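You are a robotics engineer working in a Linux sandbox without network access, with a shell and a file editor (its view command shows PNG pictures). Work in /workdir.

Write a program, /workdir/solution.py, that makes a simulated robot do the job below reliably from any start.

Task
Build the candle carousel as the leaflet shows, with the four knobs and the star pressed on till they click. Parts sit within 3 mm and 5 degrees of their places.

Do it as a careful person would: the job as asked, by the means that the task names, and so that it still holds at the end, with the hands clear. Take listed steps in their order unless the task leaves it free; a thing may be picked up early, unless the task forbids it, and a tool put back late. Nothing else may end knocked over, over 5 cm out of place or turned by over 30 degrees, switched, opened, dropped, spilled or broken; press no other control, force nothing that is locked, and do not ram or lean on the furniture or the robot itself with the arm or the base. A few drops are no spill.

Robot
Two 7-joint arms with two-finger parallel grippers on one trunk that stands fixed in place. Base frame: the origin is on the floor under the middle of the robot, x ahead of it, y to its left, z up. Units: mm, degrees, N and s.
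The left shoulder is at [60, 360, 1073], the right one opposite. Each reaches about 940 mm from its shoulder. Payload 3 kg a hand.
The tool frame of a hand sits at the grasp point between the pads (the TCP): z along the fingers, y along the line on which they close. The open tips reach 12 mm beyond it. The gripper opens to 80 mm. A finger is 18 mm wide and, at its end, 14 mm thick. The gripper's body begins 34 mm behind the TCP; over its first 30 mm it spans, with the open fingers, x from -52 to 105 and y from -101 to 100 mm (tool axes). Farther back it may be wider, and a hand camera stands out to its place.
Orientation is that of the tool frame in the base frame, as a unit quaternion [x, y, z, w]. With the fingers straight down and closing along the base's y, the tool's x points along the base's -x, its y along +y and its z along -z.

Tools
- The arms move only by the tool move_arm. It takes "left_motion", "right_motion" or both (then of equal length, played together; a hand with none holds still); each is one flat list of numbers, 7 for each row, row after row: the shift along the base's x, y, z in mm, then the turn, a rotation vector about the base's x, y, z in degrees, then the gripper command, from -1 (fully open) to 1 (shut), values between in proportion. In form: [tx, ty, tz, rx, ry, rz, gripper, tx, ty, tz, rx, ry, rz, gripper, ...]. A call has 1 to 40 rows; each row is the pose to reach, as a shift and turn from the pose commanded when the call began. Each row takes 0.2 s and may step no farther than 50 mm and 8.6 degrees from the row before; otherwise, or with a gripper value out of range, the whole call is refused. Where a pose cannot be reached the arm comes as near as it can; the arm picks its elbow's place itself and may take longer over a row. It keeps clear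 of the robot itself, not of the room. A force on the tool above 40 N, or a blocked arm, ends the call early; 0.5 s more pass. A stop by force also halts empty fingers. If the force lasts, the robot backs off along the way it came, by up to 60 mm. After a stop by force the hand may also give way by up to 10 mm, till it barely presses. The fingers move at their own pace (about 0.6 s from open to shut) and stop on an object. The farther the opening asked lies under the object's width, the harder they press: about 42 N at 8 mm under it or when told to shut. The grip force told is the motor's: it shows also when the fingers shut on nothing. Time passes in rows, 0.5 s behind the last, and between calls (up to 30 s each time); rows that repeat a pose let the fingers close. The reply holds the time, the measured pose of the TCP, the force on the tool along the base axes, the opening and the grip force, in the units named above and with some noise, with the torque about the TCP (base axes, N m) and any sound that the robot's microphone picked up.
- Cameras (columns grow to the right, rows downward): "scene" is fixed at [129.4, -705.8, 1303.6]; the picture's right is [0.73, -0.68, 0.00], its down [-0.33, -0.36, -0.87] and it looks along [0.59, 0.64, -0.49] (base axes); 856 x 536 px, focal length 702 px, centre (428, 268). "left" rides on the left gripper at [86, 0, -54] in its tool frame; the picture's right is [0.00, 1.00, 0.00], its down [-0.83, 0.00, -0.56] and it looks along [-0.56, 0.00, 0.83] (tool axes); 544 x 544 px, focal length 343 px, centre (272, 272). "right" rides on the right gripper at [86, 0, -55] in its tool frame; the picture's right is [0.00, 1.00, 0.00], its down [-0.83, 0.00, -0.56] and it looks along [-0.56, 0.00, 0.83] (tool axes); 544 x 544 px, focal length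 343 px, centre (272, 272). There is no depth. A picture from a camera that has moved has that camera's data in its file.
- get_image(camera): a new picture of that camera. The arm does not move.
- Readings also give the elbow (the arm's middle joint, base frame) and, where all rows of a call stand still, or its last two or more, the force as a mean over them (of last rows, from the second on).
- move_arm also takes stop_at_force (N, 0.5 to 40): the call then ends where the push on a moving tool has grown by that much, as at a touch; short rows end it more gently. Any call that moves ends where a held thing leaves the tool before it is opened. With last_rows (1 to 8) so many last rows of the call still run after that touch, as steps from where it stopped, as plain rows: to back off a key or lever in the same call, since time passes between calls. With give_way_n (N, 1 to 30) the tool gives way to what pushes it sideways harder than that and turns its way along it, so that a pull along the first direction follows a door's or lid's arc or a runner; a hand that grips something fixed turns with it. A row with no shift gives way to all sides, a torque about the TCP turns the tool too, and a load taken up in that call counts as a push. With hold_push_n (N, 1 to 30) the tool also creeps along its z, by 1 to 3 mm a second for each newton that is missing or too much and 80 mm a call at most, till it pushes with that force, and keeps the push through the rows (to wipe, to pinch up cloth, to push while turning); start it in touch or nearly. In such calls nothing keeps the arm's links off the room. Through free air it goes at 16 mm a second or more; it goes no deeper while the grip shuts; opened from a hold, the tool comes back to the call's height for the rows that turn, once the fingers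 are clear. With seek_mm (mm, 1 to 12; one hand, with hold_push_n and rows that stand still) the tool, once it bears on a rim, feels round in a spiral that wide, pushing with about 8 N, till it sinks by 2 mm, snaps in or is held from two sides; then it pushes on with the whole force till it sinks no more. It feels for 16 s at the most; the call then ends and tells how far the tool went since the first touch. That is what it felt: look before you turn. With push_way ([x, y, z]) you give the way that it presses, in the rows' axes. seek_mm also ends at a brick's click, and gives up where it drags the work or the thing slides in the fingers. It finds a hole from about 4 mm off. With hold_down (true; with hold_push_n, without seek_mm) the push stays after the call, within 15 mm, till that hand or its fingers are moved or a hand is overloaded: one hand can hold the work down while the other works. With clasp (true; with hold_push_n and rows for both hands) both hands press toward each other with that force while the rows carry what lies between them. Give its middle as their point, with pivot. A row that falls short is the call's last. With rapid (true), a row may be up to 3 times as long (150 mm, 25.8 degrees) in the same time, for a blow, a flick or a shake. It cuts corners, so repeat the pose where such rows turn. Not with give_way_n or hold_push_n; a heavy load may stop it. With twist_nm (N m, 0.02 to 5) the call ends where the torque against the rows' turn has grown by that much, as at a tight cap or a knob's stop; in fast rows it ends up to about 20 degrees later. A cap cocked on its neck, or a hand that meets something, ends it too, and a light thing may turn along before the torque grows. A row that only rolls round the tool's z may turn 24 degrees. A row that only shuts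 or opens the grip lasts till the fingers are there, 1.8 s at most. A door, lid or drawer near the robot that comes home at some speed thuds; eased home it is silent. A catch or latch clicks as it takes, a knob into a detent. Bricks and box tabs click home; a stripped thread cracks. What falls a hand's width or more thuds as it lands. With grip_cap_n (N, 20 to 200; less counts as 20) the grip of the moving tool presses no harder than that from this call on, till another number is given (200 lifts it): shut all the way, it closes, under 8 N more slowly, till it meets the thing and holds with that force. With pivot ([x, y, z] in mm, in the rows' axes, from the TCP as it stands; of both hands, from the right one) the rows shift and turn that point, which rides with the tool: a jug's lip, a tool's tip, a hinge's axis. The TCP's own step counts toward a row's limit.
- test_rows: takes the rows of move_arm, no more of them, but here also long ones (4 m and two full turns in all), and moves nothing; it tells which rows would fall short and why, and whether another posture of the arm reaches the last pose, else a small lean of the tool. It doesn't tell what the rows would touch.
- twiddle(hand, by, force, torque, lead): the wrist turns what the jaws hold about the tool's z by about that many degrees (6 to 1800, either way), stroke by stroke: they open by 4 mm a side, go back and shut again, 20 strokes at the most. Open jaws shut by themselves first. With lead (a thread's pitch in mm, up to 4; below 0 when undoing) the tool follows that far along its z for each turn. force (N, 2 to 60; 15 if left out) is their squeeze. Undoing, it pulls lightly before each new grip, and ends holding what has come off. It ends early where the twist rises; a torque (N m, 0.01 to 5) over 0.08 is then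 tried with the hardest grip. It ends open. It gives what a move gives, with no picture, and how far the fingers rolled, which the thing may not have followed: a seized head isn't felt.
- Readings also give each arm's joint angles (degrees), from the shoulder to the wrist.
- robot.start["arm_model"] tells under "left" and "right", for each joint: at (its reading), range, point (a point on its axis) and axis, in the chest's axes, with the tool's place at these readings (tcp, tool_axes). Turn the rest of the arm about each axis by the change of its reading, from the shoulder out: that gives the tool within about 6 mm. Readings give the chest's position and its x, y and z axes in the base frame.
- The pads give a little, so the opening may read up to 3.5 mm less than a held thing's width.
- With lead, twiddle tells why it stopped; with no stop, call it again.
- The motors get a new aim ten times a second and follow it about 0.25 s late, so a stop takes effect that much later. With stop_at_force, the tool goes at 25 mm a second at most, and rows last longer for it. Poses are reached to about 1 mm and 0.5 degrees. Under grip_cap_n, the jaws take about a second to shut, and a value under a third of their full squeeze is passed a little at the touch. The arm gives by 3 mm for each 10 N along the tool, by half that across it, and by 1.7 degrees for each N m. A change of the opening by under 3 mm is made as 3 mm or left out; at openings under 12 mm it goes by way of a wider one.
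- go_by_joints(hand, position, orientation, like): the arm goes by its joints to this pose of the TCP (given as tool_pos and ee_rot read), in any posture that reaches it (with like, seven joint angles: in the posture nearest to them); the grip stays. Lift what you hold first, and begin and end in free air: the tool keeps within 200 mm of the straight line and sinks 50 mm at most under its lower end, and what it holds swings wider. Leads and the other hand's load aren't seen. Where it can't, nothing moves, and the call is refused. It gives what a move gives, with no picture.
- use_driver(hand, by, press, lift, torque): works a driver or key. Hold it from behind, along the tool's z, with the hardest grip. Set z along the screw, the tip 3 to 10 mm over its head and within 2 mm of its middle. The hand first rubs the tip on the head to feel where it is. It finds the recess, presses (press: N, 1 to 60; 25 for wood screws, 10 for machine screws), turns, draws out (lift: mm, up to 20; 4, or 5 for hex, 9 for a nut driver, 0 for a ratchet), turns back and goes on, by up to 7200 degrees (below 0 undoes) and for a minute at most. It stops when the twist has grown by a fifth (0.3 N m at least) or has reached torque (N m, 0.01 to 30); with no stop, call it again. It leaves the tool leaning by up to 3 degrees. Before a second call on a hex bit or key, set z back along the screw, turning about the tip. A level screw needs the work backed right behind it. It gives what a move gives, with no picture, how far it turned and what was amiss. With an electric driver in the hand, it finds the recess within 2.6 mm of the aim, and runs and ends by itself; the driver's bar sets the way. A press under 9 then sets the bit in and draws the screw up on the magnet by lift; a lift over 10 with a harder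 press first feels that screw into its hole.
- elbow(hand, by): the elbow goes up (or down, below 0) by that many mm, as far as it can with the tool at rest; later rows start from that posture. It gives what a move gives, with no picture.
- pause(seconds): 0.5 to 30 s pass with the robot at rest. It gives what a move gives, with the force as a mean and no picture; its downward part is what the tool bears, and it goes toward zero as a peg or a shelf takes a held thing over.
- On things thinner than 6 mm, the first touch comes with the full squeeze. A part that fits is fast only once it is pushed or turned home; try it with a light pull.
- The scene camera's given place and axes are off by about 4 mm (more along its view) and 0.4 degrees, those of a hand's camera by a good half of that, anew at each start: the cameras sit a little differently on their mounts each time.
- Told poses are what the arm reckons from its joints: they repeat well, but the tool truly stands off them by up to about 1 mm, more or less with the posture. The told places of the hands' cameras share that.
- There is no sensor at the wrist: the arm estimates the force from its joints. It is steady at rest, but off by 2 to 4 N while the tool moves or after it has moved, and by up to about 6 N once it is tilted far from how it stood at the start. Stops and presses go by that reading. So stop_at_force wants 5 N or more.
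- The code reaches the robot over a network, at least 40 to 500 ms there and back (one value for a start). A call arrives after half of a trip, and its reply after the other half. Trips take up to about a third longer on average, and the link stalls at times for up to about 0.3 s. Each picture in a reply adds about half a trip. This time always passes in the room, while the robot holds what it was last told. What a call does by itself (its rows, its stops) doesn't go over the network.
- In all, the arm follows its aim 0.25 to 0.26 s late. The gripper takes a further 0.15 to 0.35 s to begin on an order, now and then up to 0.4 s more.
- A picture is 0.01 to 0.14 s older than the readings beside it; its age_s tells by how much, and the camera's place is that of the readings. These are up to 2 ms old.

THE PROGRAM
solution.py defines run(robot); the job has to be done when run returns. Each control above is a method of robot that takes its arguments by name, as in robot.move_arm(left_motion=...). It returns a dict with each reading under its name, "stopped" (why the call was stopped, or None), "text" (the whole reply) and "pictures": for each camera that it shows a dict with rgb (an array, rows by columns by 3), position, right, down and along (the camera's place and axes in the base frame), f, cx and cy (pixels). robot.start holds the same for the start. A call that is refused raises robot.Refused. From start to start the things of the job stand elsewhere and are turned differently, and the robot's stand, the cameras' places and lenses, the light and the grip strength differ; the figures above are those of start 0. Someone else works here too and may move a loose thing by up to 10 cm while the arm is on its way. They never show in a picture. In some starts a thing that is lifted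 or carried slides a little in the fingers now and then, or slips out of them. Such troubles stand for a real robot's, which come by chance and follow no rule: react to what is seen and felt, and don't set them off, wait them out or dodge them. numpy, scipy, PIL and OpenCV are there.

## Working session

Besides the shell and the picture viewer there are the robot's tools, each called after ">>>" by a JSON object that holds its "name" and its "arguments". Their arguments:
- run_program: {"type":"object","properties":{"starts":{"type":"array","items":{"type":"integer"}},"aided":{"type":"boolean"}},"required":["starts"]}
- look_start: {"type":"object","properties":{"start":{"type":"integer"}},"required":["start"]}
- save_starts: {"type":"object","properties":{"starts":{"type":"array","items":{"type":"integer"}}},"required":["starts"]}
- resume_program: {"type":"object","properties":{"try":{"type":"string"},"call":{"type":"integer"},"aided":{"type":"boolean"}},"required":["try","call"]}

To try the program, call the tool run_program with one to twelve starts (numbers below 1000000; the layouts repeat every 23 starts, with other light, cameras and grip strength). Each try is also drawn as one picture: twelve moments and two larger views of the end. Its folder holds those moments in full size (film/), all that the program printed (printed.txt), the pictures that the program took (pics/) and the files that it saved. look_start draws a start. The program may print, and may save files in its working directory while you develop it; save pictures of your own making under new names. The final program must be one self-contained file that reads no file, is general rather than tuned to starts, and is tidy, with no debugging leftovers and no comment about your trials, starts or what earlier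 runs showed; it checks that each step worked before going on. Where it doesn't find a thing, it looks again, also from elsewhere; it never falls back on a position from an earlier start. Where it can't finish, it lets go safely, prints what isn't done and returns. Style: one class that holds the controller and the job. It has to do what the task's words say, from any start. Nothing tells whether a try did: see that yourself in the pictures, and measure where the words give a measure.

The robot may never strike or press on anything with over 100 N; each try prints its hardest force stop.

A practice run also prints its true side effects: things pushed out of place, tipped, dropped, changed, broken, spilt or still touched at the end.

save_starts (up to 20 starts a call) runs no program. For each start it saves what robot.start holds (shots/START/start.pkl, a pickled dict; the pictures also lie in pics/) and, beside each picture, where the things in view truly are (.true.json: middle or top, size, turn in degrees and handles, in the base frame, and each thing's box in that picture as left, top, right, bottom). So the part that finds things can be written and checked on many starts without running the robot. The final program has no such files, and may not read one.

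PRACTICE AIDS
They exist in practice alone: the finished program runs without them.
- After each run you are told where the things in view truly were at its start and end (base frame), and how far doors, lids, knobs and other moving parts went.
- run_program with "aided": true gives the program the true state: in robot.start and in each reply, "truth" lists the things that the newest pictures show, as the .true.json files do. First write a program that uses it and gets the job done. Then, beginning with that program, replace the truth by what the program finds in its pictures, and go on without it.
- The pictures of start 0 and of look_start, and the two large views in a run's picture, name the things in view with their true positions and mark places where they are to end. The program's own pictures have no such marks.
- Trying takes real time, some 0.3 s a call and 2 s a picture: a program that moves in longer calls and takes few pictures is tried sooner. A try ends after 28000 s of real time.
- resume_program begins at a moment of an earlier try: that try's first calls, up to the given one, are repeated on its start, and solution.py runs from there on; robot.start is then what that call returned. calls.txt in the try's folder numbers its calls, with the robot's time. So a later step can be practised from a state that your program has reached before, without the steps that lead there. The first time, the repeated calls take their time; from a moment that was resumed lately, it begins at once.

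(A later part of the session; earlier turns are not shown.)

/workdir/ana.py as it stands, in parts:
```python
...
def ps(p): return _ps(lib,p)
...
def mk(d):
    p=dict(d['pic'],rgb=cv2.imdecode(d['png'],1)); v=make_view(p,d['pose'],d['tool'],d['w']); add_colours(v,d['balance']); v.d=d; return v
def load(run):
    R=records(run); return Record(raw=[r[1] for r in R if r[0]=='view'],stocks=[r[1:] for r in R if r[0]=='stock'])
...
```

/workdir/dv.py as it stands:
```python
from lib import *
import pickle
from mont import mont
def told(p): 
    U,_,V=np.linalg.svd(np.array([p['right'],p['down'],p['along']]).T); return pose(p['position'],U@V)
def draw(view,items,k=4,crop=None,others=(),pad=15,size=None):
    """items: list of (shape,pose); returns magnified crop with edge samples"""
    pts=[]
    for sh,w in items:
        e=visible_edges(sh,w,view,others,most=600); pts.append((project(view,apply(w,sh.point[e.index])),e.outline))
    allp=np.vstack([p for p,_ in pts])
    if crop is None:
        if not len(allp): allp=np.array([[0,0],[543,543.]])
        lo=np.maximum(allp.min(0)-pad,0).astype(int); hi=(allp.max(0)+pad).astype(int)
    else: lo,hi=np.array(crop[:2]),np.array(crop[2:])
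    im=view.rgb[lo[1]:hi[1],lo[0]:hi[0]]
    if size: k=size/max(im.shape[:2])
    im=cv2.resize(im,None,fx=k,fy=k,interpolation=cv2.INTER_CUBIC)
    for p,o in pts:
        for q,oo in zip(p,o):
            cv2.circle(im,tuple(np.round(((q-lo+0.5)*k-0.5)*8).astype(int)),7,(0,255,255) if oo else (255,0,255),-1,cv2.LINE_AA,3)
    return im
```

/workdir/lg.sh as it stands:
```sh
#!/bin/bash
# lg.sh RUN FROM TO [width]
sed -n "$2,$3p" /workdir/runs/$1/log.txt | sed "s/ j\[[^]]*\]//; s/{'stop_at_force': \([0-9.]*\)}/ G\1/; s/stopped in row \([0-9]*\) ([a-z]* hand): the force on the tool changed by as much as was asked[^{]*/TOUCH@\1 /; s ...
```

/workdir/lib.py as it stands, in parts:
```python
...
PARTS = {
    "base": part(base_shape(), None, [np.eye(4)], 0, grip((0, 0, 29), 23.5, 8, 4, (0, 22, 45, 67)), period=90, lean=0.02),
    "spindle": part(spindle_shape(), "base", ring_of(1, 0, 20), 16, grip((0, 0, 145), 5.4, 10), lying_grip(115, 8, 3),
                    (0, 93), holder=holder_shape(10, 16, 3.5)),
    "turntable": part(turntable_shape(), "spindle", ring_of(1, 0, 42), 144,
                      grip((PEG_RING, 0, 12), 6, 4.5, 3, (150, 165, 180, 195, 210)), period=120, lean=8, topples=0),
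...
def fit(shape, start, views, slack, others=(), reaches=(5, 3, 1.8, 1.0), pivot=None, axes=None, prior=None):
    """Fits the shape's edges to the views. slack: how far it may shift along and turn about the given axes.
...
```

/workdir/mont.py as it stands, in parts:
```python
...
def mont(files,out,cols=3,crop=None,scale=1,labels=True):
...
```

```bash
cd /workdir; n=$(grep -n "not in its seat" runs/010_start2/log.txt | head -1 | cut -d: -f1); ./lg.sh 010_start2 $((n-75)) $n 170 | cut -c1-170; n=$(grep -n "not in its seat" runs/010_start8/log.txt | head -1 | cut -d: -f1); ./lg.sh 010_start8 $((n-22)) $n 170
```

```text
     fit share 0.53 seen 796 d[-0.   6.2  0.1] r[12.3  0.5 -0.3]
     fit share 0.33 seen 813 d[-0.5 -2.4  2.6] r[-0.9  0.4  0. ]
     fit share 0.24 seen 752 d[-0.5 -1.7 -0.2] r[1.6 0.7 0.2]
     fit share 0.37 seen 755 d[-0.1  5.9  3.9] r[ 5.9 -0.3 -0. ]
     fit share 0.22 seen 762 d[-0.3  1.2 -0.4] r[ 2.8 -0.   0. ]
     fit share 0.23 seen 771 d[-0.6 -1.4  1.1] r[3.3 0.2 0.1]
     fit share 0.24 seen 767 d[ 0.   6.3 -0.9] r[ 8.3 -0.3 -0.1]
     fit share 0.19 seen 799 d[-0.7 -3.9  2.3] r[-5.4  0.6 -0. ]
     fit share 0.19 seen 764 d[-0.1 -2.6  2.5] r[-1.2 -0.1 -0. ]
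     fit share 0.17 seen 825 d[-0.8 -2.5  2.6] r[ 0.2  0.2 -0. ]
     fit share 0.17 seen 718 d[ 1.3  4.5 -2.2] r[ 5.6 -0.8  0. ]
     fit share 0.20 seen 738 d[ 0.8 -3.6 -1.7] r[-2.4 -0.6 -0.2]
     fit share 0.15 seen 749 d[ 1.4  1.9 -0.3] r[ 3.5 -1.3  0.2]
  < measure_held True
     fit share 0.48 seen 3290 d[-0.4  0.2  1.2] r[-0.1  0.  -0.1]
     fit share 0.64 seen 1164 d[ 0.2 -2.4  0.8] r[ 0.3 -0.1 -0. ]
     fit share 0.64 seen 1164 d[ 0.2 -2.4  0.8] r[ 0.3 -0.1  9. ]
     fit share 0.64 seen 1164 d[ 0.2 -2.4  0.8] r[ 0.3 -0.1 -9. ]
     fit share 0.64 seen 1177 d[ 0.2 -2.4  0.8] r[ 0.3 -0.1 18. ]
     fit share 0.47 seen 1165 d[ 0.2 -2.4  0.8] r[ 0.3 -0.1 -4.6]
  < measure_seat (637.9 11.8 788.0 | t0.3 az-104 yaw-94.2)
  #104 286s r n5 d(-0.7 -2.8 -19.0) G7.0 -> [637.6, 11.9, 835.4] F[0.2, -1.0, 1.1] w23.6  {'stops so far': '1, the hardest at 41 N'}
  #105 289s r n19 d(0.0 -0.2 -22.6) G7.0 -> [638.3, 10.7, 824.7] F[1.4, -0.1, 1.5] w23.6 TOUCH@12 {'stops so far': '1, the hardest at 41 N', 'stopped in row 12 (right han
  #106 290s r n2 d(0.0 0.0 10.0) -> [637.9, 11.7, 834.2] F[0.6, -2.1, 0.6] w23.6  {'stops so far': '1, the hardest at 41 N'}
  #107 292s r n3 d(-0.3 -0.0 9.6) G7.0 -> [638.0, 11.8, 844.4] F[0.3, -0.6, 0.1] w23.6  {'stops so far': '1, the hardest at 41 N'}
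    view 33 (637.7 11.3 843.9 | t146.0 az84 yaw-93.4)
     fit share 0.56 seen 761 d[-0.1 -0.3 -0. ] r[-0.1  0.4  0. ]
     fit share 0.56 seen 756 d[-0.5 -6.2 -0.7] r[-11.8   1.2   0.1]
     fit share 0.55 seen 793 d[ 0.3  5.4 -0.7] r[11.5 -0.4 -0.1]
     fit share 0.31 seen 715 d[0.9 6.  3.6] r[ 2.  -0.8 -0. ]
     fit share 0.27 seen 702 d[1.  7.1 4.2] r[14.5 -1.5 -0.1]
     fit share 0.53 seen 773 d[0.3 5.  4.2] r[10.7 -0.2 -0.1]
     fit share 0.24 seen 775 d[-0.5  0.4 -1.1] r[2.8 0.4 0. ]
     fit share 0.24 seen 797 d[-0.  -5.4 -0.3] r[-0.4 -0.7 -0.2]
     fit share 0.24 seen 780 d[ 0.1  4.6 -1.6] r[ 8.1 -0.7  0. ]
     fit share 0.22 seen 789 d[-0.6 -2.5  2.9] r[ 1.5  0.  -0. ]
     fit share 0.23 seen 774 d[-0.8 -6.3  2.5] r[-7.6  0.6  0. ]
     fit share 0.20 seen 821 d[-0.9 -2.8  2.5] r[-2.4  0.6 -0.1]
     fit share 0.14 seen 759 d[ 0.8 -5.1 -0.6] r[-5.1 -0.4 -0. ]
     fit share 0.16 seen 703 d[1.5 4.8 0. ] r[ 6.3 -0.9 -0.1]
     fit share 0.13 seen 761 d[ 1.  -1.9 -0.8] r[ 0.3 -1.1  0.2]
  < measure_held True
     fit share 0.46 seen 3401 d[-0.  -0.3  0.2] r[-0.   0.   0.1]
     fit share 0.63 seen 1027 d[-0.1  1.1 -0.3] r[-0.  -0.1  0.2]
     fit share 0.63 seen 1027 d[-0.1  1.1 -0.3] r[-0.  -0.1  9.1]
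     fit share 0.63 seen 1027 d[-0.1  1.1 -0.3] r[-0.  -0.  -8.8]
     fit share 0.47 seen 1029 d[-0.2  1.2 -0.3] r[-0.1 -0.2 12.3]
     fit share 0.47 seen 1035 d[-0.1  1.3 -0.3] r[-0.2 -0.  -7.7]
  < measure_seat (637.9 12.8 788.0 | t0.2 az-125 yaw-94.0)
  #109 294s r n3 d(-0.5 1.1 -9.6) G7.0 -> [636.4, 12.3, 834.5] F[0.1, -0.2, 1.3] w23.6  {'stops so far': '1, the hardest at 41 N'}
  #110 297s r n19 d(1.1 0.6 -21.7) G7.0 -> [637.6, 12.0, 825.1] F[0.7, -0.2, -0.3] w23.6 TOUCH@13 {'stops so far': '1, the hardest at 41 N', 'stopped in row 13 (right han
  #111 300s r n2 d(0.0 0.0 0.0){'hold_push_n': 10, 'seek_mm': 4, 'push_way': [0, 0, -1]} -> [639.0, 12.9, 813.6] F[1.4, -0.4, 3.6] w23.6 stopped in row 2 (right hand): it
  > press_home right (637.5 12.9 816.8 | t146.2 az83 yaw-92.9)  [341]
  #112 301s r n3 d(0.0 0.0 0.0) -> [638.9, 12.8, 813.1] F[0.9, -1.3, 1.4] w41.5  {'stops so far': '1, the hardest at 41 N'}
   < let_go tree(639.6 12.9 784.7 | t0.8 az-130 yaw86.2)
  #113 303s r n5 d(0.0 0.0 45.0) -> [638.2, 12.6, 857.8] F[0.2, -0.9, -0.5] w41.5  {'stops so far': '1, the hardest at 41 N'}
 > check_seat right  [345]
    view 34 (638.1 12.1 857.3 | t145.6 az84 yaw-92.7)
  > stands_at tree(637.9 12.8 788.0 | t0.2 az-125 yaw86.2) .  [346]
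     fit share 0.60 seen 604 d[ 1.9  3.5 -1.6] r[ 2.3 -0.4  0. ]
     fit share 0.33 seen 699 d[ 1.5 -2.2 -2.6] r[-2.6 -0.4 -0. ]
     fit share 0.18 seen 687 d[ 0.5  0.7 -0.2] r[-1.5 -2.6 -0. ]
  #115 305s r n7 d(-0.4 -26.3 16.5) -> [638.4, -13.2, 873.9] F[-0.8, -1.3, 1.2] w80.0  {'stops so far': '1, the hardest at 41 N'}
    view 35 (638.4 -13.9 873.7 | t156.1 az89 yaw-89.9)
  #117 309s r n14 d(-19.3 7.3 0.4) -> [618.9, -6.1, 874.7] F[-0.4, -0.5, -0.2] w80.0  {'stops so far': '1, the hardest at 41 N'}
    view 36 (618.8 -6.6 874.6 | t155.9 az46 yaw-134.9)
  > stands_at tree(637.9 12.8 788.0 | t0.2 az-125 yaw86.2) .  [351]
     fit share 0.65 seen 917 d[ 1.9  2.5 -1. ] r[ 1.7 -0.4 -0. ]
     fit share 0.66 seen 919 d[ 1.9  2.5 -5. ] r[ 1.7 -0.4 -0. ]
     fit share 0.26 seen 1019 d[ 1.4  0.9 -6. ] r[-2.8  0.5  0. ]
!! check_seat: RuntimeError('the tree is not in its seat')
  #137 403s r n3 d(0.0 0.0 0.0) -> [672.5, 48.5, 813.5] F[0.5, 1.0, 1.0] w41.0  
   < let_go tree(671.2 50.4 784.2 | t0.4 az-19 yaw134.1)
  #138 405s r n5 d(0.0 0.0 45.0) -> [672.7, 47.9, 858.1] F[-0.1, 2.1, 0.5] w41.0  
 > check_seat right  [441]
    view 40 (673.1 47.9 858.1 | t144.4 az134 yaw-45.6)
  > stands_at tree(673.3 50.3 787.5 | t0.2 az158 yaw134.1) .  [442]
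     fit share 0.49 seen 622 d[-3.4  0.4 -1.1] r[ 1.9  2.4 -0. ]
     fit share 0.27 seen 709 d[ 0.3 -3.5 -2.2] r[-2.1 -1.1  0. ]
     fit share 0.17 seen 708 d[0.2 0.5 1.2] r[-0.8  1.1 -0. ]
  #140 410s r n20 d(-154.9 -346.4 141.8) -> [517.7, -297.7, 1000.3] F[0.5, 1.0, -0.1] w41.0  
  #141 413s r n10 d(-67.7 -152.3 49.7) -> [449.9, -450.3, 1050.0] F[0.0, 1.8, 0.1] w41.0  
  #142 418s l n18 d(175.7 -276.7 -118.4) -> [625.4, 173.6, 932.0] F[-0.8, 1.1, 0.9] w79.7  
  #143 420s l n9 d(66.4 -104.5 -55.7) -> [692.0, 69.0, 875.7] F[0.0, 0.4, 1.5] w79.7  
    view 41 (691.6 68.9 875.7 | t155.9 az-134 yaw45.3)
  #145 426s l n21 d(-13.1 -40.0 -0.1) -> [678.9, 28.7, 876.0] F[1.0, 0.1, 1.5] w79.7  
    view 42 (678.5 28.0 875.8 | t160.0 az105 yaw105.2)
  > stands_at tree(673.3 50.3 787.5 | t0.2 az158 yaw134.1) .  [458]
     fit share 0.48 seen 957 d[-3.7 -1.3 -1.7] r[-2.   1.2  0. ]
     fit share 0.49 seen 954 d[-3.7 -1.3 -5.7] r[-1.9  1.2  0. ]
     fit share 0.33 seen 1022 d[-3.1 -0.5 -5.4] r[-1.3 -0.1 -0. ]
!! check_seat: RuntimeError('the tree is not in its seat')
```

```bash
cd /workdir && sed -i "s/ | grep -v \"^ \*> / | sed \"s,'stops so far': '[^']*',,\" | grep -v \"fit share\" | grep -v \"^ *> /" lg.sh && cat lg.sh; n=$(grep -n "stops so far" runs/010_start2/log.txt | head -1 | cut -d: -f1); ./lg.sh 010_start2 $((n-150)) $((n+60)) 230; sed -n ${n}p runs/010_start2/log.txt
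```

```text
#!/bin/bash
# lg.sh RUN FROM TO [width]
sed -n "$2,$3p" /workdir/runs/$1/log.txt | sed "s/ j\[[^]]*\]//; s/{'stop_at_force': \([0-9.]*\)}/ G\1/; s/stopped in row \([0-9]*\) ([a-z]* hand): the force on the tool changed by as much as was asked[^{]*/TOUCH@\1 /; s/ doubt\[.*//; s/ move\[.*\]  \[/ [/" | sed "s,'stops so far': '[^']*',," | grep -v "fit share" | grep -v "^ *> \(plan_for\|look_at\|let_go\|measure_held\|measure_seat\)" | cut -c1-${4:-190}
  #63 173s l n13 d(-1.0 0.7 -14.2){'stop_at_force': 32.0} -> [645.6, 43.1, 910.0] F[-1.9, 0.7, 0.9] w5.6 j[22, 27, 7, 108, -4, 35, -5] stopped in row 12 (left hand): the force on the tool passed its limit at 41 N (the readings are from after the stop); the commanded pose is now the measured one {'stops so far': '1, the hardest at 41 N', 'stopped in row 12 (left hand)': 'the force on the tool passed its limit at 41 N (the readings are from after the stop); the commanded pose is now the measured one'}sed: invalid option -- '3'
Usage: sed [OPTION]... {script-only-if-no-other-script} [input-file]...

  -n, --quiet, --silent
                 suppress automatic printing of pattern space
      --debug
                 annotate program execution
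  -e script, --expression=script
                 add the script to the commands to be executed
  -f script-file, --file=script-file
                 add the contents of script-file to the commands to be executed
  --follow-symlinks
                 follow symlinks when processing in place
  -i[SUFFIX], --in-place[=SUFFIX]
                 edit files in place (makes backup if SUFFIX supplied)
  -l N, --line-length=N
                 specify the desired line-wrap length for the 'l' command
  --posix
                 disable all GNU extensions.
  -E, -r, --regexp-extended
                 use extended regular expressions in the script
                 (for portability use POSIX -E).
  -s, --separate
                 consider files as separate rather than as a single,
                 continuous long stream.
      --sandbox
                 operate in sandbox mode (disable e/r/w commands).
  -u, --unbuffered
                 load minimal amounts of data from the input files and flush
                 the output buffers more often
  -z, --null-data
                 separate lines by NUL characters
      --help     display this help and exit
      --version  output version information and exit

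If no -e, --expression, -f, or --file option is given, then the first
non-option argument is taken as the sed script to interpret.  All
remaining arguments are names of input files; if no input files are
specified, then the standard input is read.

GNU sed home page: <https://www.gnu.org/software/sed/>.
General help using GNU software: <https://www.gnu.org/gethelp/>.
```

```bash
cd /workdir && ./lg.sh 010_start2 30 215 200 | cut -c1-200
```

```text
   stock tree(659.5 330.9 748.5 | t1.1 az146 yaw0.0) seat None
   stock tree(616.9 201.2 748.5 | t1.4 az171 yaw0.0) seat None
   stock tree(678.7 218.1 748.4 | t1.0 az163 yaw-0.0) seat None
   stock star(767.8 242.3 760.3 | t100.0 az118 yaw-153.4) seat None
   stock knob(619.7 -119.0 749.7 | t3.2 az-165 yaw-79.9) seat None
   stock knob(751.1 -116.9 749.9 | t3.4 az-13 yaw79.9) seat None
   stock knob(669.3 -255.9 750.1 | t3.2 az-79 yaw39.4) seat None
   stock knob(578.7 -210.1 740.3 | t0.9 az124 yaw0.0) seat None
> draw_base_near   [90]
 > working_place   [90]
 < working_place [640.   48.  740.8]
 > clear_lane [640.   48.  740.8]  [90]
 > inspect base(713.0 48.6 740.8 | t0.1 az7 yaw-5.4)  [90]
  #27 82s r n22 d(-270.0 -420.1 60.2) -> [449.9, -449.7, 1050.2] F[0.1, -0.6, -0.6] w80.0  
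  #28 87s l n23 d(262.7 -400.7 -226.2) -> [713.1, 48.2, 823.8] F[-1.4, 1.4, -0.6] w80.0  
    view 12 (712.8 47.9 823.9 | t179.5 az64 yaw90.3)
  #30 91s l n16 d(-0.1 0.4 0.0) -> [712.8, 49.0, 823.6] F[0.2, -0.1, -1.3] w80.0  
    view 13 (712.7 48.4 823.8 | t179.5 az-58 yaw164.6)
   = base(712.8 48.2 739.9 | t0.1 az24 yaw-5.3)
 > pick base(712.8 48.2 739.9 | t0.1 az24 yaw-5.3) [120]
  #32 96s l n13 d(0.1 -0.8 -24.2) -> [713.1, 47.9, 799.5] F[-0.9, 1.3, -1.6] w39.1  
    view 14 (712.8 47.6 800.0 | t179.7 az125 yaw106.8)
  #34 99s l n13 d(-0.5 0.5 -26.0) G7.0 -> [712.7, 49.1, 773.7] F[-1.3, 0.0, -1.3] w39.1  
  #35 100s l n3 d(0.0 0.0 0.0) -> [712.7, 49.2, 773.6] F[-1.0, 0.2, -1.4] w23.6  
  #36 102s l n2 d(0.0 0.0 1.5) -> [712.2, 49.4, 773.6] F[-1.0, -0.3, -5.5] w23.6  
  #37 107s l n22 d(-72.8 -0.2 0.0) G12 -> [640.2, 48.5, 774.3] F[0.5, 2.0, -3.9] w23.6  
  #38 108s l n3 d(0.0 0.0 -2.0) G7.0 -> [640.5, 48.4, 773.6] F[0.2, 1.9, 0.8] w23.6  
  #39 111s l n3 d(0.0 0.0 0.0) -> [639.5, 49.0, 773.6] F[0.3, 2.3, 0.4] w38.8  
 < let_go base(640.4 48.4 740.6 | t0.1 az-37 yaw-95.6)
  #40 112s l n4 d(0.0 0.0 30.0) -> [640.0, 48.6, 803.4] F[0.5, 1.7, -1.3] w38.8  
 > inspect base(640.4 48.4 740.0 | t0.0 az-0 yaw-95.6)  [141]
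  #41 117s l n22 d(-190.0 401.4 246.6) -> [449.5, 449.8, 1049.6] F[-1.0, -0.3, -1.2] w38.8  
  #42 123s r n25 d(190.3 498.4 -227.0) -> [640.6, 48.0, 823.5] F[1.1, -0.4, -1.3] w80.0  
    view 15 (640.3 47.9 823.3 | t179.9 az59 yaw-165.0)
  #44 127s r n16 d(-0.2 0.4 -0.5) -> [640.3, 48.7, 823.3] F[0.6, -0.2, -0.5] w80.0  
    view 16 (640.5 48.6 823.1 | t179.9 az-5 yaw-90.1)
   = base(640.1 47.6 740.0 | t0.0 az-42 yaw-95.3)
STATE call 45
> advance spindle  [153]
 > inspect spindle(824.3 235.5 751.7 | t0.1 az-148 yaw-0.0)  [153]
  #46 133s r n25 d(-190.3 -498.7 226.7) -> [449.4, -449.7, 1049.4] F[0.0, -1.4, -1.2] w80.0  
  #47 138s l n20 d(361.1 -214.4 -150.8) -> [810.6, 235.4, 898.6] F[-0.1, 0.4, -1.3] w80.0  
    view 17 (810.2 235.2 899.2 | t168.0 az-1 yaw179.9)
  #49 142s l n15 d(7.0 11.7 0.2) -> [817.7, 247.1, 899.1] F[-1.2, -1.8, -0.7] w80.0  
    view 18 (817.2 246.8 899.7 | t167.5 az-59 yaw120.0)
   = spindle(824.3 235.2 750.7 | t0.1 az6 yaw0.0)
 < plan_for move[0.1 arm0 seat0 open21 pick(824.6 235.2 899.2 | t170.1 az-0 yaw-180.0) put(640.2 47.5 908.5 | t170.0 az-35 yaw144.7)]
 > pick spindle(824.3 235.2 750.7 | t0.1 az6 yaw0.0) [165]
  #51 146s l n15 d(6.9 -11.9 20.1) -> [824.7, 235.1, 919.3] F[-0.9, -0.2, -2.2] w21.4  
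    view 19 (824.4 235.0 919.6 | t170.3 az0 yaw-180.0)
  #53 149s l n11 d(0.9 -0.0 -19.3) G7.0 -> [825.4, 235.4, 900.1] F[1.8, 0.2, -0.7] w21.4  
  #54 151s l n3 d(0.0 0.0 0.0) -> [825.5, 235.4, 900.3] F[1.4, 0.4, -0.4] w5.6  
  #55 153s l n6 d(0.0 0.0 22.0) -> [825.6, 235.1, 922.0] F[-0.1, -0.3, -1.2] w5.6  
 > insert left [175]
  #56 156s l n14 d(-185.4 -187.6 32.3) -> [640.0, 47.7, 954.5] F[0.1, 0.7, -1.6] w5.6  
  #57 157s l n1 d(0.2 -0.2 -2.0) G7.0 -> [640.0, 47.4, 952.2] F[0.3, 0.4, -0.9] w5.6  
    view 20 (639.4 47.2 952.6 | t170.0 az-34 yaw144.9)
  < measure_held True
  < measure_seat (640.2 47.5 759.1 | t0.1 az-45 yaw-95.4)
  #59 160s l n5 d(2.1 -1.3 -20.7) G7.0 -> [642.6, 46.7, 931.0] F[-1.0, 0.7, -2.3] w5.6  
  #60 165s l n23 d(-0.5 -0.6 -26.5) G7.0 -> [641.8, 45.9, 910.2] F[-1.8, 1.2, 1.0] w5.6 TOUCH@21 {'stopped in row 21 (left hand)': "the force on the tool changed by as much as was asked; the commanded
  > press_home left (642.1 46.1 908.5 | t171.6 az-35 yaw144.7)  [191]
  #61 167s l n9 d(0.3 0.2 -9.5) G16.0 -> [642.7, 45.8, 910.2] F[-0.6, 2.1, 1.0] w5.6 TOUCH@9 {'stopped in row 9 (left hand)': "the force on the tool changed by as much as was asked; the commanded pose
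  #62 170s l n11 d(-0.6 0.3 -11.9) G24.0 -> [643.1, 45.4, 910.1] F[-3.7, 4.1, 21.1] w5.6  
  #63 173s l n13 d(-1.0 0.7 -14.2) G32.0 -> [645.6, 43.1, 910.0] F[-1.9, 0.7, 0.9] w5.6 stopped in row 12 (left hand): the force on the tool passed its limit at 41 N (the readings are from after the s
  #64 175s l n3 d(0.0 0.0 0.0) -> [645.6, 43.2, 910.1] F[-1.1, 0.4, 0.1] w20.5  {}
   < let_go spindle(645.9 43.7 760.6 | t0.8 az161 yaw-35.5)
  #65 176s l n5 d(0.0 0.0 45.0) -> [645.4, 43.8, 954.6] F[-0.7, -0.7, -0.8] w20.5  {}
 > check_seat left  [206]
    view 21 (645.1 43.6 954.8 | t170.7 az-34 yaw144.5)
  > stands_at spindle(640.2 47.5 759.1 | t0.1 az-45 yaw-35.5) .  [206]
  < stands_at 0.3662231324168488
STATE call 66
> advance turntable  [207]
 > inspect turntable(584.8 437.8 751.9 | t13.3 az166 yaw100.8)  [207]
  #67 182s l n19 d(-63.5 394.7 -125.0) -> [582.0, 439.4, 829.7] F[-1.3, 1.1, -0.6] w79.4  {}
    view 22 (581.9 438.9 829.8 | t179.8 az36 yaw-150.0)
  #69 186s l n16 d(-0.1 -0.9 -0.1) -> [582.6, 437.2, 829.4] F[-1.5, -0.2, -0.1] w79.4  {}
    view 23 (582.5 437.1 829.5 | t180.0 az-117 yaw135.0)
   = turntable(585.3 437.7 750.3 | t13.3 az166 yaw100.8)
 < plan_for move[2.1 arm0 seat0 open22 pick(574.0 471.3 769.4 | t138.6 az-64 yaw92.2) put(613.3 66.5 804.2 | t146.1 az-35 yaw144.6)]
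 > pick turntable(585.3 437.7 750.3 | t13.3 az166 yaw100.8) [215]
  #71 191s l n16 d(-8.6 34.1 -40.0) -> [573.4, 472.1, 789.2] F[0.1, 2.0, -0.4] w21.7  {}
    view 24 (573.0 472.3 789.2 | t138.5 az-64 yaw92.3)
  #73 194s l n11 d(0.7 0.2 -19.5) G7.0 -> [574.1, 471.8, 770.1] F[1.0, 1.9, 0.1] w21.7  {}
  #74 196s l n3 d(0.0 0.0 0.0) -> [574.1, 472.0, 770.1] F[1.6, 1.1, 0.1] w4.7  {}
  #75 198s l n6 d(0.0 0.0 22.0) -> [574.1, 471.5, 792.0] F[0.0, 0.4, -3.0] w4.7  {}
 > insert left [226]
  #76 202s l n21 d(39.2 -405.0 184.2) -> [613.2, 67.2, 975.6] F[-0.2, 0.3, -2.1] w4.7  {}
  #77 203s l n1 d(0.1 -0.7 0.6) G7.0 -> [613.5, 65.9, 976.7] F[-0.4, 0.8, -2.3] w4.7  {}
    view 25 (613.0 65.9 977.0 | t146.2 az-36 yaw144.7)
  < measure_held True
  < measure_seat (639.7 47.6 781.0 | t0.6 az-34 yaw-95.3)
  #79 206s l n5 d(-0.5 0.2 -20.9) G7.0 -> [613.2, 66.4, 955.8] F[-0.7, 0.1, -2.8] w4.7  {}
  #80 215s l n40 d(-0.2 -0.3 -132.5) G7.0 -> [612.9, 66.5, 823.6] F[-2.1, 0.3, -1.3] w4.7  {}
  #81 219s l n19 d(0.1 -0.4 -22.8) G7.0 -> [612.4, 65.9, 804.0] F[-1.5, 0.3, -1.6] w4.7 TOUCH@19 {, 'stopped in row 19 (left hand)': "the force on the tool changed by as much as was asked; the command
  > press_home left (613.0 66.1 804.8 | t146.5 az-35 yaw144.5)  [256]
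  #82 221s l n3 d(0.0 0.0 0.0) -> [612.4, 65.9, 804.0] F[-1.4, 0.2, -2.1] w21.7  {}
   < let_go turntable(639.1 47.6 780.0 | t0.8 az-32 yaw145.2)
  #83 222s l n5 d(0.0 0.0 45.0) -> [612.2, 65.7, 849.1] F[-2.0, 0.5, -1.9] w21.7  {}
 > check_seat left  [260]
    view 26 (611.5 65.5 849.6 | t146.8 az-35 yaw144.8)
  > stands_at turntable(640.6 47.0 780.1 | t0.1 az-39 yaw145.2) .  [260]
  < stands_at 2.380403842406963
  #85 228s l n23 d(-162.2 384.3 200.9) -> [450.4, 450.6, 1049.7] F[-0.1, -1.2, -0.5] w21.7  {}
  #86 234s r n23 d(180.7 459.9 -203.5) -> [630.5, 9.8, 845.7] F[-0.3, -0.5, 1.3] w80.0  {}
    view 27 (630.4 9.7 845.4 | t144.1 az75 yaw-105.1)
  #88 237s r n15 d(-23.1 18.1 0.0) -> [607.7, 28.3, 846.0] F[-1.0, -3.1, 1.1] w80.0  {}
    view 28 (607.1 28.1 846.1 | t143.9 az30 yaw-150.0)
  > stands_at turntable(640.6 47.0 780.1 | t0.1 az-39 yaw145.8) .  [273]
```

```bash
cd /workdir && cat > t35.py <<'E'
from ana import *
D=load('010_start2'); sh=PARTS['turntable'].shape; ims=[]
for i in (22,27,28,31,32,35):
    d=D.raw[i]; v=mk(d); p=[p for k,p,s in d['things'] if k=='turntable'][0]
    oth=[(PARTS[k].shape,q) for k,q,s in d['things'] if k!='turntable']
    if d['held']: oth.append((PARTS[d['held'][0]].shape,d['tool']@d['held'][1]))
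    if i>26: p=p.copy(); p[:3,3]=(640.1,47.5,782)
    r=fit(sh,p,[v],(.01,.01,.01,.01,.01,6) if i>26 else (3,3,3,3,3,3),oth,pivot=(0,0,0)); print(i,ps(r.pose),r.share,[(t['centre'],t['yaw']) for t in (d['truth'] or []) if 'turnt' in t['name']])
    ims.append(draw(v,[(sh,r.pose)],others=oth,size=500))
mont(ims,'v/m.png',3)
E
python t35.py
```

```text
22 (584.4 437.0 751.7 | t13.1 az166 yaw100.7) 0.7479634919057563 [([583.0, 438.0, 763.0], -49.0)]
27 (640.1 47.5 782.0 | t0.1 az-41 yaw147.3) 0.3564571878975529 [([641.0, 46.0, 795.0], -4.0)]
28 (640.1 47.5 782.0 | t0.0 az-44 yaw148.8) 0.40893896995567613 [([641.0, 46.0, 795.0], -4.0)]
31 (640.1 47.5 782.0 | t0.1 az-39 yaw-94.1) 0.0 [([641.0, 46.0, 795.0], -4.0)]
32 (640.1 47.5 782.0 | t0.1 az-37 yaw-93.6) 0.28486846208726274 [([641.0, 46.0, 795.0], -4.0)]
35 (640.1 47.5 782.0 | t0.2 az-124 yaw-93.1) 0.6076618518372934 [([640.0, 48.0, 795.0], -2.0)]
```

View /workdir/v/m.png

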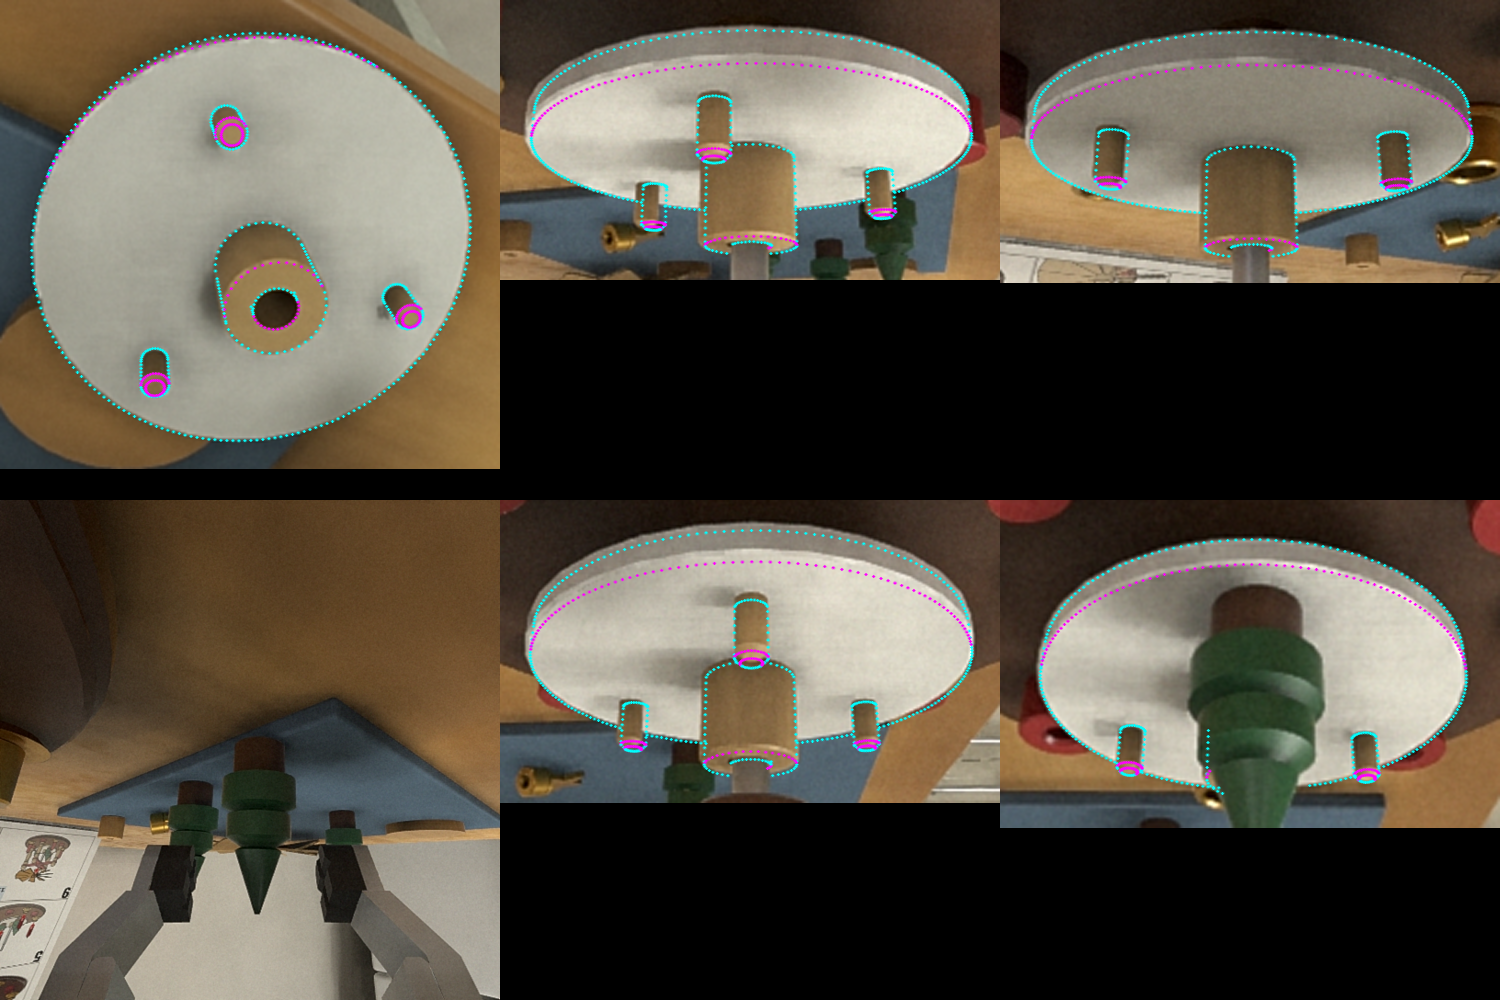

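```bash
cd /workdir && grep -A3 "Traceback" -A14 runs/010_start2/log.txt | grep -v "^    " | cut -c1-150; for r in 2 8; do for n in $(grep -n "measure_seat: Runt\|inspect: Runt\|transit\|look_at: Runt" runs/010_start$r/log.txt | cut -d: -f1); do echo "-- $r $n"; sed -n $((n-2)),${n}p runs/010_start$r/log.txt | cut -c1-330; grep -n "view " runs/010_start$r/log.txt | awk -F: -v n=$n '$1<n' | tail -1; done; done; grep "#111 " runs/010_start2/log.txt | cut -c150-600;  grep -c elbow runs/010_start8/log.txt; grep "'by'" runs/010_start8/log.txt | head -3 | cut -c1-250
```

```text
Traceback (most recent call last):
  File "/workdir/harness.py", line 87, in run
  File "/workdir/runs/010_start2/lib_used.py", line 1526, in build
  File "/workdir/harness.py", line 48, in g
  File "/workdir/runs/010_start2/lib_used.py", line 1209, in take_stock
  File "/workdir/runs/010_start2/lib_used.py", line 1225, in find_base
-- 2 1364
  > measure_seat tree 0 .  [2591]
     fit share 0.13 seen 4015 d[-0.3  0.8 -1.1] r[-0.  -0.   0.1] doubt[0.  0.  0.1 0.  0.  0. ]
!! measure_seat: RuntimeError('the base is not where it was')
1344:    view 193 (644.5 11.8 864.4 | t168.7 az103 yaw-129.0)
-- 2 1489
  > measure_seat tree 0 .  [2920]
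     fit share 0.04 seen 3574 d[ 0.8 -0.9 -0.4] r[ 0.   0.  -0.1] doubt[0.1 0.1 0.2 0.  0.  0. ]
!! measure_seat: RuntimeError('the base is not where it was')
1469:    view 222 (641.7 25.2 850.8 | t160.7 az82 yaw-122.2)
-- 8 1422
  > measure_seat tree 0 .  [2865]
     fit share 0.14 seen 2053 d[ 1.1 -1.9  1.7] r[0.  0.  0.2] doubt[0.  0.1 0.1 0.  0.  0. ]
!! measure_seat: RuntimeError('the base is not where it was')
1402:    view 199 (671.2 42.0 857.4 | t140.5 az122 yaw-62.6)
 103, 59, 27, -109] stopped in row 2 (right hand): it sank and bears again, or is held from two sides; the commanded pose is now the measured one {'the right tool went since the first touch': [1.2, 0.8, -11.2], 'stops so far': '1, the hardest at 41 N', 'stopped in row 2 (right hand)': 'it sank and bears again, or is held from two sides; the commanded pose is now the measured one'}
0
  #63 193s l n1 d(0.0 0.0 0.0){'hand': 'left', 'by': 300} -> [450.8, 450.0, 1050.2] F[-0.4, 0.9, 1.4] w38.7 j[-155, 30, 144, 146, -20, 60, 3]  {'left hand out of reach, approached as far as the arm can': 'row 1'}
  #90 268s l n1 d(0.0 0.0 0.0){'hand': 'left', 'by': 300} -> [450.5, 450.1, 1049.9] F[-0.4, 0.9, 0.6] w20.6 j[-33, -26, 19, 147, 9, 58, -21]  {'left hand out of reach, approached as far as the arm can': 'row 1'}
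  #91 270s r n1 d(0.0 0.0 0.0){'hand': 'right', 'by': 300} -> [639.4, 61.7, 908.0] F[-1.1, 0.3, -0.1] w80.0 j[25, 41, 14, 85, -11, 56, -48]  {'right hand out of reach, approached as far as the arm can': 'row 1'}
```

```bash
cd /workdir && ./lg.sh 010_start8 14 200 170 | grep -v "^    view\|< let_go\|measure_held" | head -90
```

```text
  #21 45s r n10 d(-149.6 0.1 -0.2) -> [570.2, -230.1, 989.2] F[-0.6, -0.2, 0.0] w80.0  
  #23 49s r n12 d(-0.2 200.1 0.8) -> [570.3, -29.7, 990.3] F[-0.5, 0.3, 0.5] w80.0  
  #25 52s r n10 d(149.7 -0.3 -0.3) -> [719.7, -29.9, 989.8] F[-0.4, 0.2, 0.3] w80.0  
   stock base(690.8 61.5 739.2 | t0.0 az11 yaw-2.5) seat 0
   stock turntable(583.0 426.4 754.5 | t13.8 az-167 yaw46.8) seat None
   stock fan(835.9 446.0 749.1 | t0.9 az-3 yaw1.8) seat None
   stock brace(810.8 -282.8 756.8 | t0.2 az-12 yaw39.5) seat None
   stock spindle(808.7 260.8 750.6 | t0.1 az28 yaw-0.0) seat None
   stock pillar(806.5 -164.2 751.0 | t0.2 az-116 yaw-0.0) seat None
   stock pillar(812.3 -109.7 750.7 | t0.2 az-179 yaw0.0) seat None
   stock pillar(864.7 -170.5 751.0 | t0.9 az11 yaw-0.0) seat None
   stock pillar(871.1 -115.4 750.7 | t0.2 az-18 yaw0.0) seat None
   stock candle(716.8 -110.2 749.1 | t0.3 az-142 yaw-0.0) seat None
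   stock candle(702.9 -241.9 750.8 | t0.2 az-126 yaw-0.0) seat None
   stock candle(710.9 -176.0 749.4 | t0.6 az-155 yaw-0.0) seat None
   stock candle(696.9 -307.3 749.8 | t0.2 az-134 yaw-0.0) seat None
   stock tree(686.3 210.5 748.1 | t74.1 az-89 yaw0.4) seat None
   stock tree(583.0 317.4 746.9 | t0.9 az-165 yaw0.0) seat None
   stock tree(643.4 221.8 747.1 | t0.2 az-130 yaw-0.0) seat None
   stock star(672.1 274.4 749.4 | t0.7 az-5 yaw96.8) seat None
   stock knob(640.6 -171.7 749.3 | t0.4 az29 yaw0.0) seat None
   stock knob(756.0 -108.2 749.4 | t1.8 az-84 yaw-0.1) seat None
   stock knob(665.6 -76.7 748.8 | t1.4 az89 yaw-0.0) seat None
   stock knob(575.2 -214.6 740.9 | t7.1 az-175 yaw-41.6) seat None
> draw_base_near   [98]
 > working_place   [98]
 < working_place [640.   61.5 739.2]
 > clear_lane [640.   61.5 739.2]  [98]
  > inspect tree(686.3 210.5 748.1 | t74.1 az-89 yaw0.4)  [98]
  #27 88s r n22 d(-269.7 -420.1 60.2) -> [450.0, -450.1, 1050.3] F[0.1, 0.3, 0.0] w80.0  
  #28 93s l n20 d(236.8 -265.5 -230.0) -> [686.6, 184.5, 820.4] F[-0.1, -0.1, 1.0] w80.0  
  #30 97s l n16 d(0.3 0.1 0.1) -> [687.2, 184.7, 820.0] F[-0.8, 0.6, 1.1] w80.0  
   = tree(687.1 211.0 746.2 | t75.0 az-89 yaw0.1)
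  > pick tree(687.1 211.0 746.2 | t75.0 az-89 yaw0.1) [130]
  #32 104s l n12 d(0.6 4.6 -2.5) -> [687.7, 189.3, 818.0] F[1.0, 1.1, -0.4] w41.0  
  #34 110s l n19 d(0.2 -0.4 -59.1) G7.0 -> [687.6, 189.5, 758.8] F[0.6, 1.2, 0.5] w41.0  
  #35 112s l n3 d(0.0 0.0 0.0) -> [687.6, 189.5, 758.8] F[0.7, 1.1, 0.6] w23.5  
  #36 114s l n6 d(0.0 0.0 22.0) -> [687.8, 189.3, 781.2] F[1.1, 0.2, 1.0] w23.5  
  > set_down left (599.5 246.0 748.0 | t0.0 az0 yaw90.0)  [144]
  #37 118s l n19 d(-80.8 48.2 70.8) -> [607.5, 236.9, 851.6] F[0.1, -0.1, 0.4] w23.4  
  #38 121s l n6 d(-14.8 9.1 -34.5) -> [592.2, 246.4, 817.4] F[-1.6, 0.0, 0.2] w23.4  
  #40 126s l n17 d(-2.8 -0.4 -45.6) G6.0 -> [589.3, 245.9, 771.9] F[-0.2, -0.3, 2.7] w23.4  
  #41 128s l n3 d(0.0 0.0 0.0) -> [589.5, 246.0, 771.1] F[-0.4, -0.3, 0.4] w41.4  
  #42 130s l n5 d(0.0 0.0 40.0) -> [589.0, 245.8, 811.1] F[-0.8, 0.5, -0.5] w41.4  
 > inspect base(690.8 61.5 739.2 | t0.0 az11 yaw-2.5)  [164]
  #43 134s l n17 d(-139.0 204.2 238.9) -> [450.3, 449.6, 1050.6] F[0.1, 0.1, 0.7] w41.4  
  #44 140s r n26 d(240.8 511.6 -228.0) -> [691.1, 61.6, 822.6] F[0.4, 0.0, -0.1] w80.0  
  #46 145s r n16 d(-0.2 -0.1 -0.4) -> [690.8, 60.7, 822.2] F[-0.4, 1.5, 0.6] w80.0  
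   = base(691.2 60.9 739.6 | t0.0 az20 yaw-2.4)
 > pick base(691.2 60.9 739.6 | t0.0 az20 yaw-2.4) [177]
  #48 152s r n26 d(-240.8 -510.7 227.8) -> [450.0, -449.4, 1049.9] F[0.3, 1.1, -0.1] w80.0  
  #49 158s l n23 d(241.0 -389.0 -248.8) -> [691.4, 60.9, 801.7] F[-2.1, -0.4, 2.4] w38.4  
  #51 162s l n14 d(-1.9 0.1 -30.2) G7.0 -> [689.2, 61.4, 771.3] F[-0.2, 1.6, 1.2] w38.4  
  #52 164s l n3 d(0.0 0.0 0.0) -> [689.3, 61.4, 771.2] F[0.4, 2.2, 2.0] w23.8  
  #53 165s l n2 d(0.0 0.0 1.5) -> [689.3, 61.4, 771.2] F[0.3, 1.8, -0.5] w23.8  
  #54 170s l n18 d(-51.2 0.6 0.0) G12 -> [638.6, 61.7, 771.7] F[1.6, 0.5, -2.0] w23.8  
  #55 171s l n3 d(0.0 0.0 -2.0) G7.0 -> [638.6, 61.7, 771.7] F[1.0, 0.1, 1.0] w23.8  
  #56 173s l n3 d(0.0 0.0 0.0) -> [638.4, 61.7, 770.8] F[0.5, 0.1, 0.5] w38.7  
  #57 175s l n4 d(0.0 0.0 30.0) -> [637.8, 61.8, 800.4] F[-1.7, 1.0, 2.0] w38.7  
 > inspect base(638.6 61.6 740.0 | t0.0 az-0 yaw-92.4)  [203]
  #58 180s l n22 d(-187.8 388.2 249.6) -> [450.8, 450.4, 1050.8] F[-0.5, 0.5, 0.7] w38.7  
  #59 186s r n25 d(188.4 510.9 -226.7) -> [638.2, 61.7, 823.0] F[0.5, 0.3, -0.3] w80.0  
  #61 191s r n16 d(0.4 -0.1 0.0) -> [638.9, 61.4, 823.2] F[-0.4, -0.6, 0.2] w80.0  
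   = base(640.3 60.5 739.7 | t0.0 az14 yaw-91.2)
STATE call 62
> advance spindle  [215]
  #63 193s l n1 d(0.0 0.0 0.0){'hand': 'left', 'by': 300} -> [450.8, 450.0, 1050.2] F[-0.4, 0.9, 1.4] w38.7  {'left hand out of reach, approached as far as the arm can': 
 > inspect spindle(808.7 260.8 750.6 | t0.1 az28 yaw-0.0)  [217]
  #64 199s r n25 d(-188.8 -511.4 226.7) -> [449.8, -450.3, 1049.6] F[-0.4, 0.2, 0.6] w80.0  
  #65 204s l n20 d(358.1 -189.1 -151.8) -> [808.7, 260.9, 898.7] F[-1.0, -0.1, 1.2] w80.0  
  #67 209s l n16 d(0.2 -0.0 -0.1) -> [809.2, 261.3, 898.7] F[-0.9, 0.0, 1.2] w80.0  
   = spindle(810.3 260.8 750.5 | t0.1 az-108 yaw-0.0)
 < plan_for move[0.0 arm0 seat0 open21 pick(810.2 260.5 897.5 | t179.9 az72 yaw180.0) put(640.4 60.5 906.7 | t180.0 az-166 yaw103.8)]
 > pick spindle(810.3 260.8 750.5 | t0.1 az-108 yaw-0.0) [230]
  #69 214s l n13 d(1.0 -0.8 18.8) -> [809.8, 259.7, 917.0] F[-1.4, -1.1, 0.5] w20.8  
  #71 217s l n11 d(0.0 1.1 -19.5) G7.0 -> [809.9, 261.1, 897.8] F[0.1, -0.9, 1.5] w20.8  
  #72 219s l n3 d(0.0 0.0 0.0) -> [809.9, 261.1, 897.6] F[0.3, -0.9, 1.8] w5.6  
  #73 221s l n6 d(0.0 0.0 22.0) -> [809.8, 261.1, 920.0] F[0.7, 0.1, 0.9] w5.6  
 > insert left [242]
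  #74 225s l n16 d(-169.4 -200.6 32.7) -> [640.0, 60.1, 953.0] F[-0.2, 1.0, 1.3] w5.6  
  #75 226s l n1 d(0.4 0.4 -2.3) G7.0 -> [641.1, 61.4, 950.0] F[-1.0, 0.6, 0.8] w5.6  
  < measure_seat (639.9 60.8 759.3 | t0.0 az-42 yaw-91.3)
  #77 230s l n5 d(-0.9 -2.3 -21.8) G7.0 -> [639.9, 58.6, 928.1] F[-0.6, 1.5, 2.0] w5.6  
  #78 235s l n23 d(0.3 0.5 -26.9) G7.0 -> [640.7, 59.3, 907.9] F[-0.9, 0.8, 2.2] w5.6 TOUCH@22 {'stopped in row 22 (left hand)': "the force on the tool changed by as much
  > press_home left (640.2 59.1 905.2 | t179.0 az98 yaw103.8)  [259]
  #79 238s l n10 d(-0.5 -0.2 -10.5) G16.0 -> [641.2, 59.5, 907.8] F[-0.5, 0.6, 1.5] w5.6 TOUCH@9 {'stopped in row 9 (left hand)': "the force on the tool changed by as muc
  #80 241s l n12 d(-1.0 -0.4 -12.8) G24.0 -> [641.4, 58.4, 907.3] F[-0.9, 0.7, 1.6] w5.6 TOUCH@12 {'stopped in row 12 (left hand)': "the force on the tool changed by as m
  #81 244s l n13 d(-1.2 0.7 -14.7) G32.0 -> [642.8, 58.5, 907.2] F[-2.7, 2.5, 27.9] w5.6  
  #82 247s l n3 d(0.0 0.0 0.0) -> [642.4, 58.5, 907.2] F[-0.3, 2.2, 2.0] w20.6  
  #83 249s l n5 d(0.0 0.0 45.0) -> [640.2, 59.5, 937.5] F[-0.6, 0.1, 0.5] w20.6  
```

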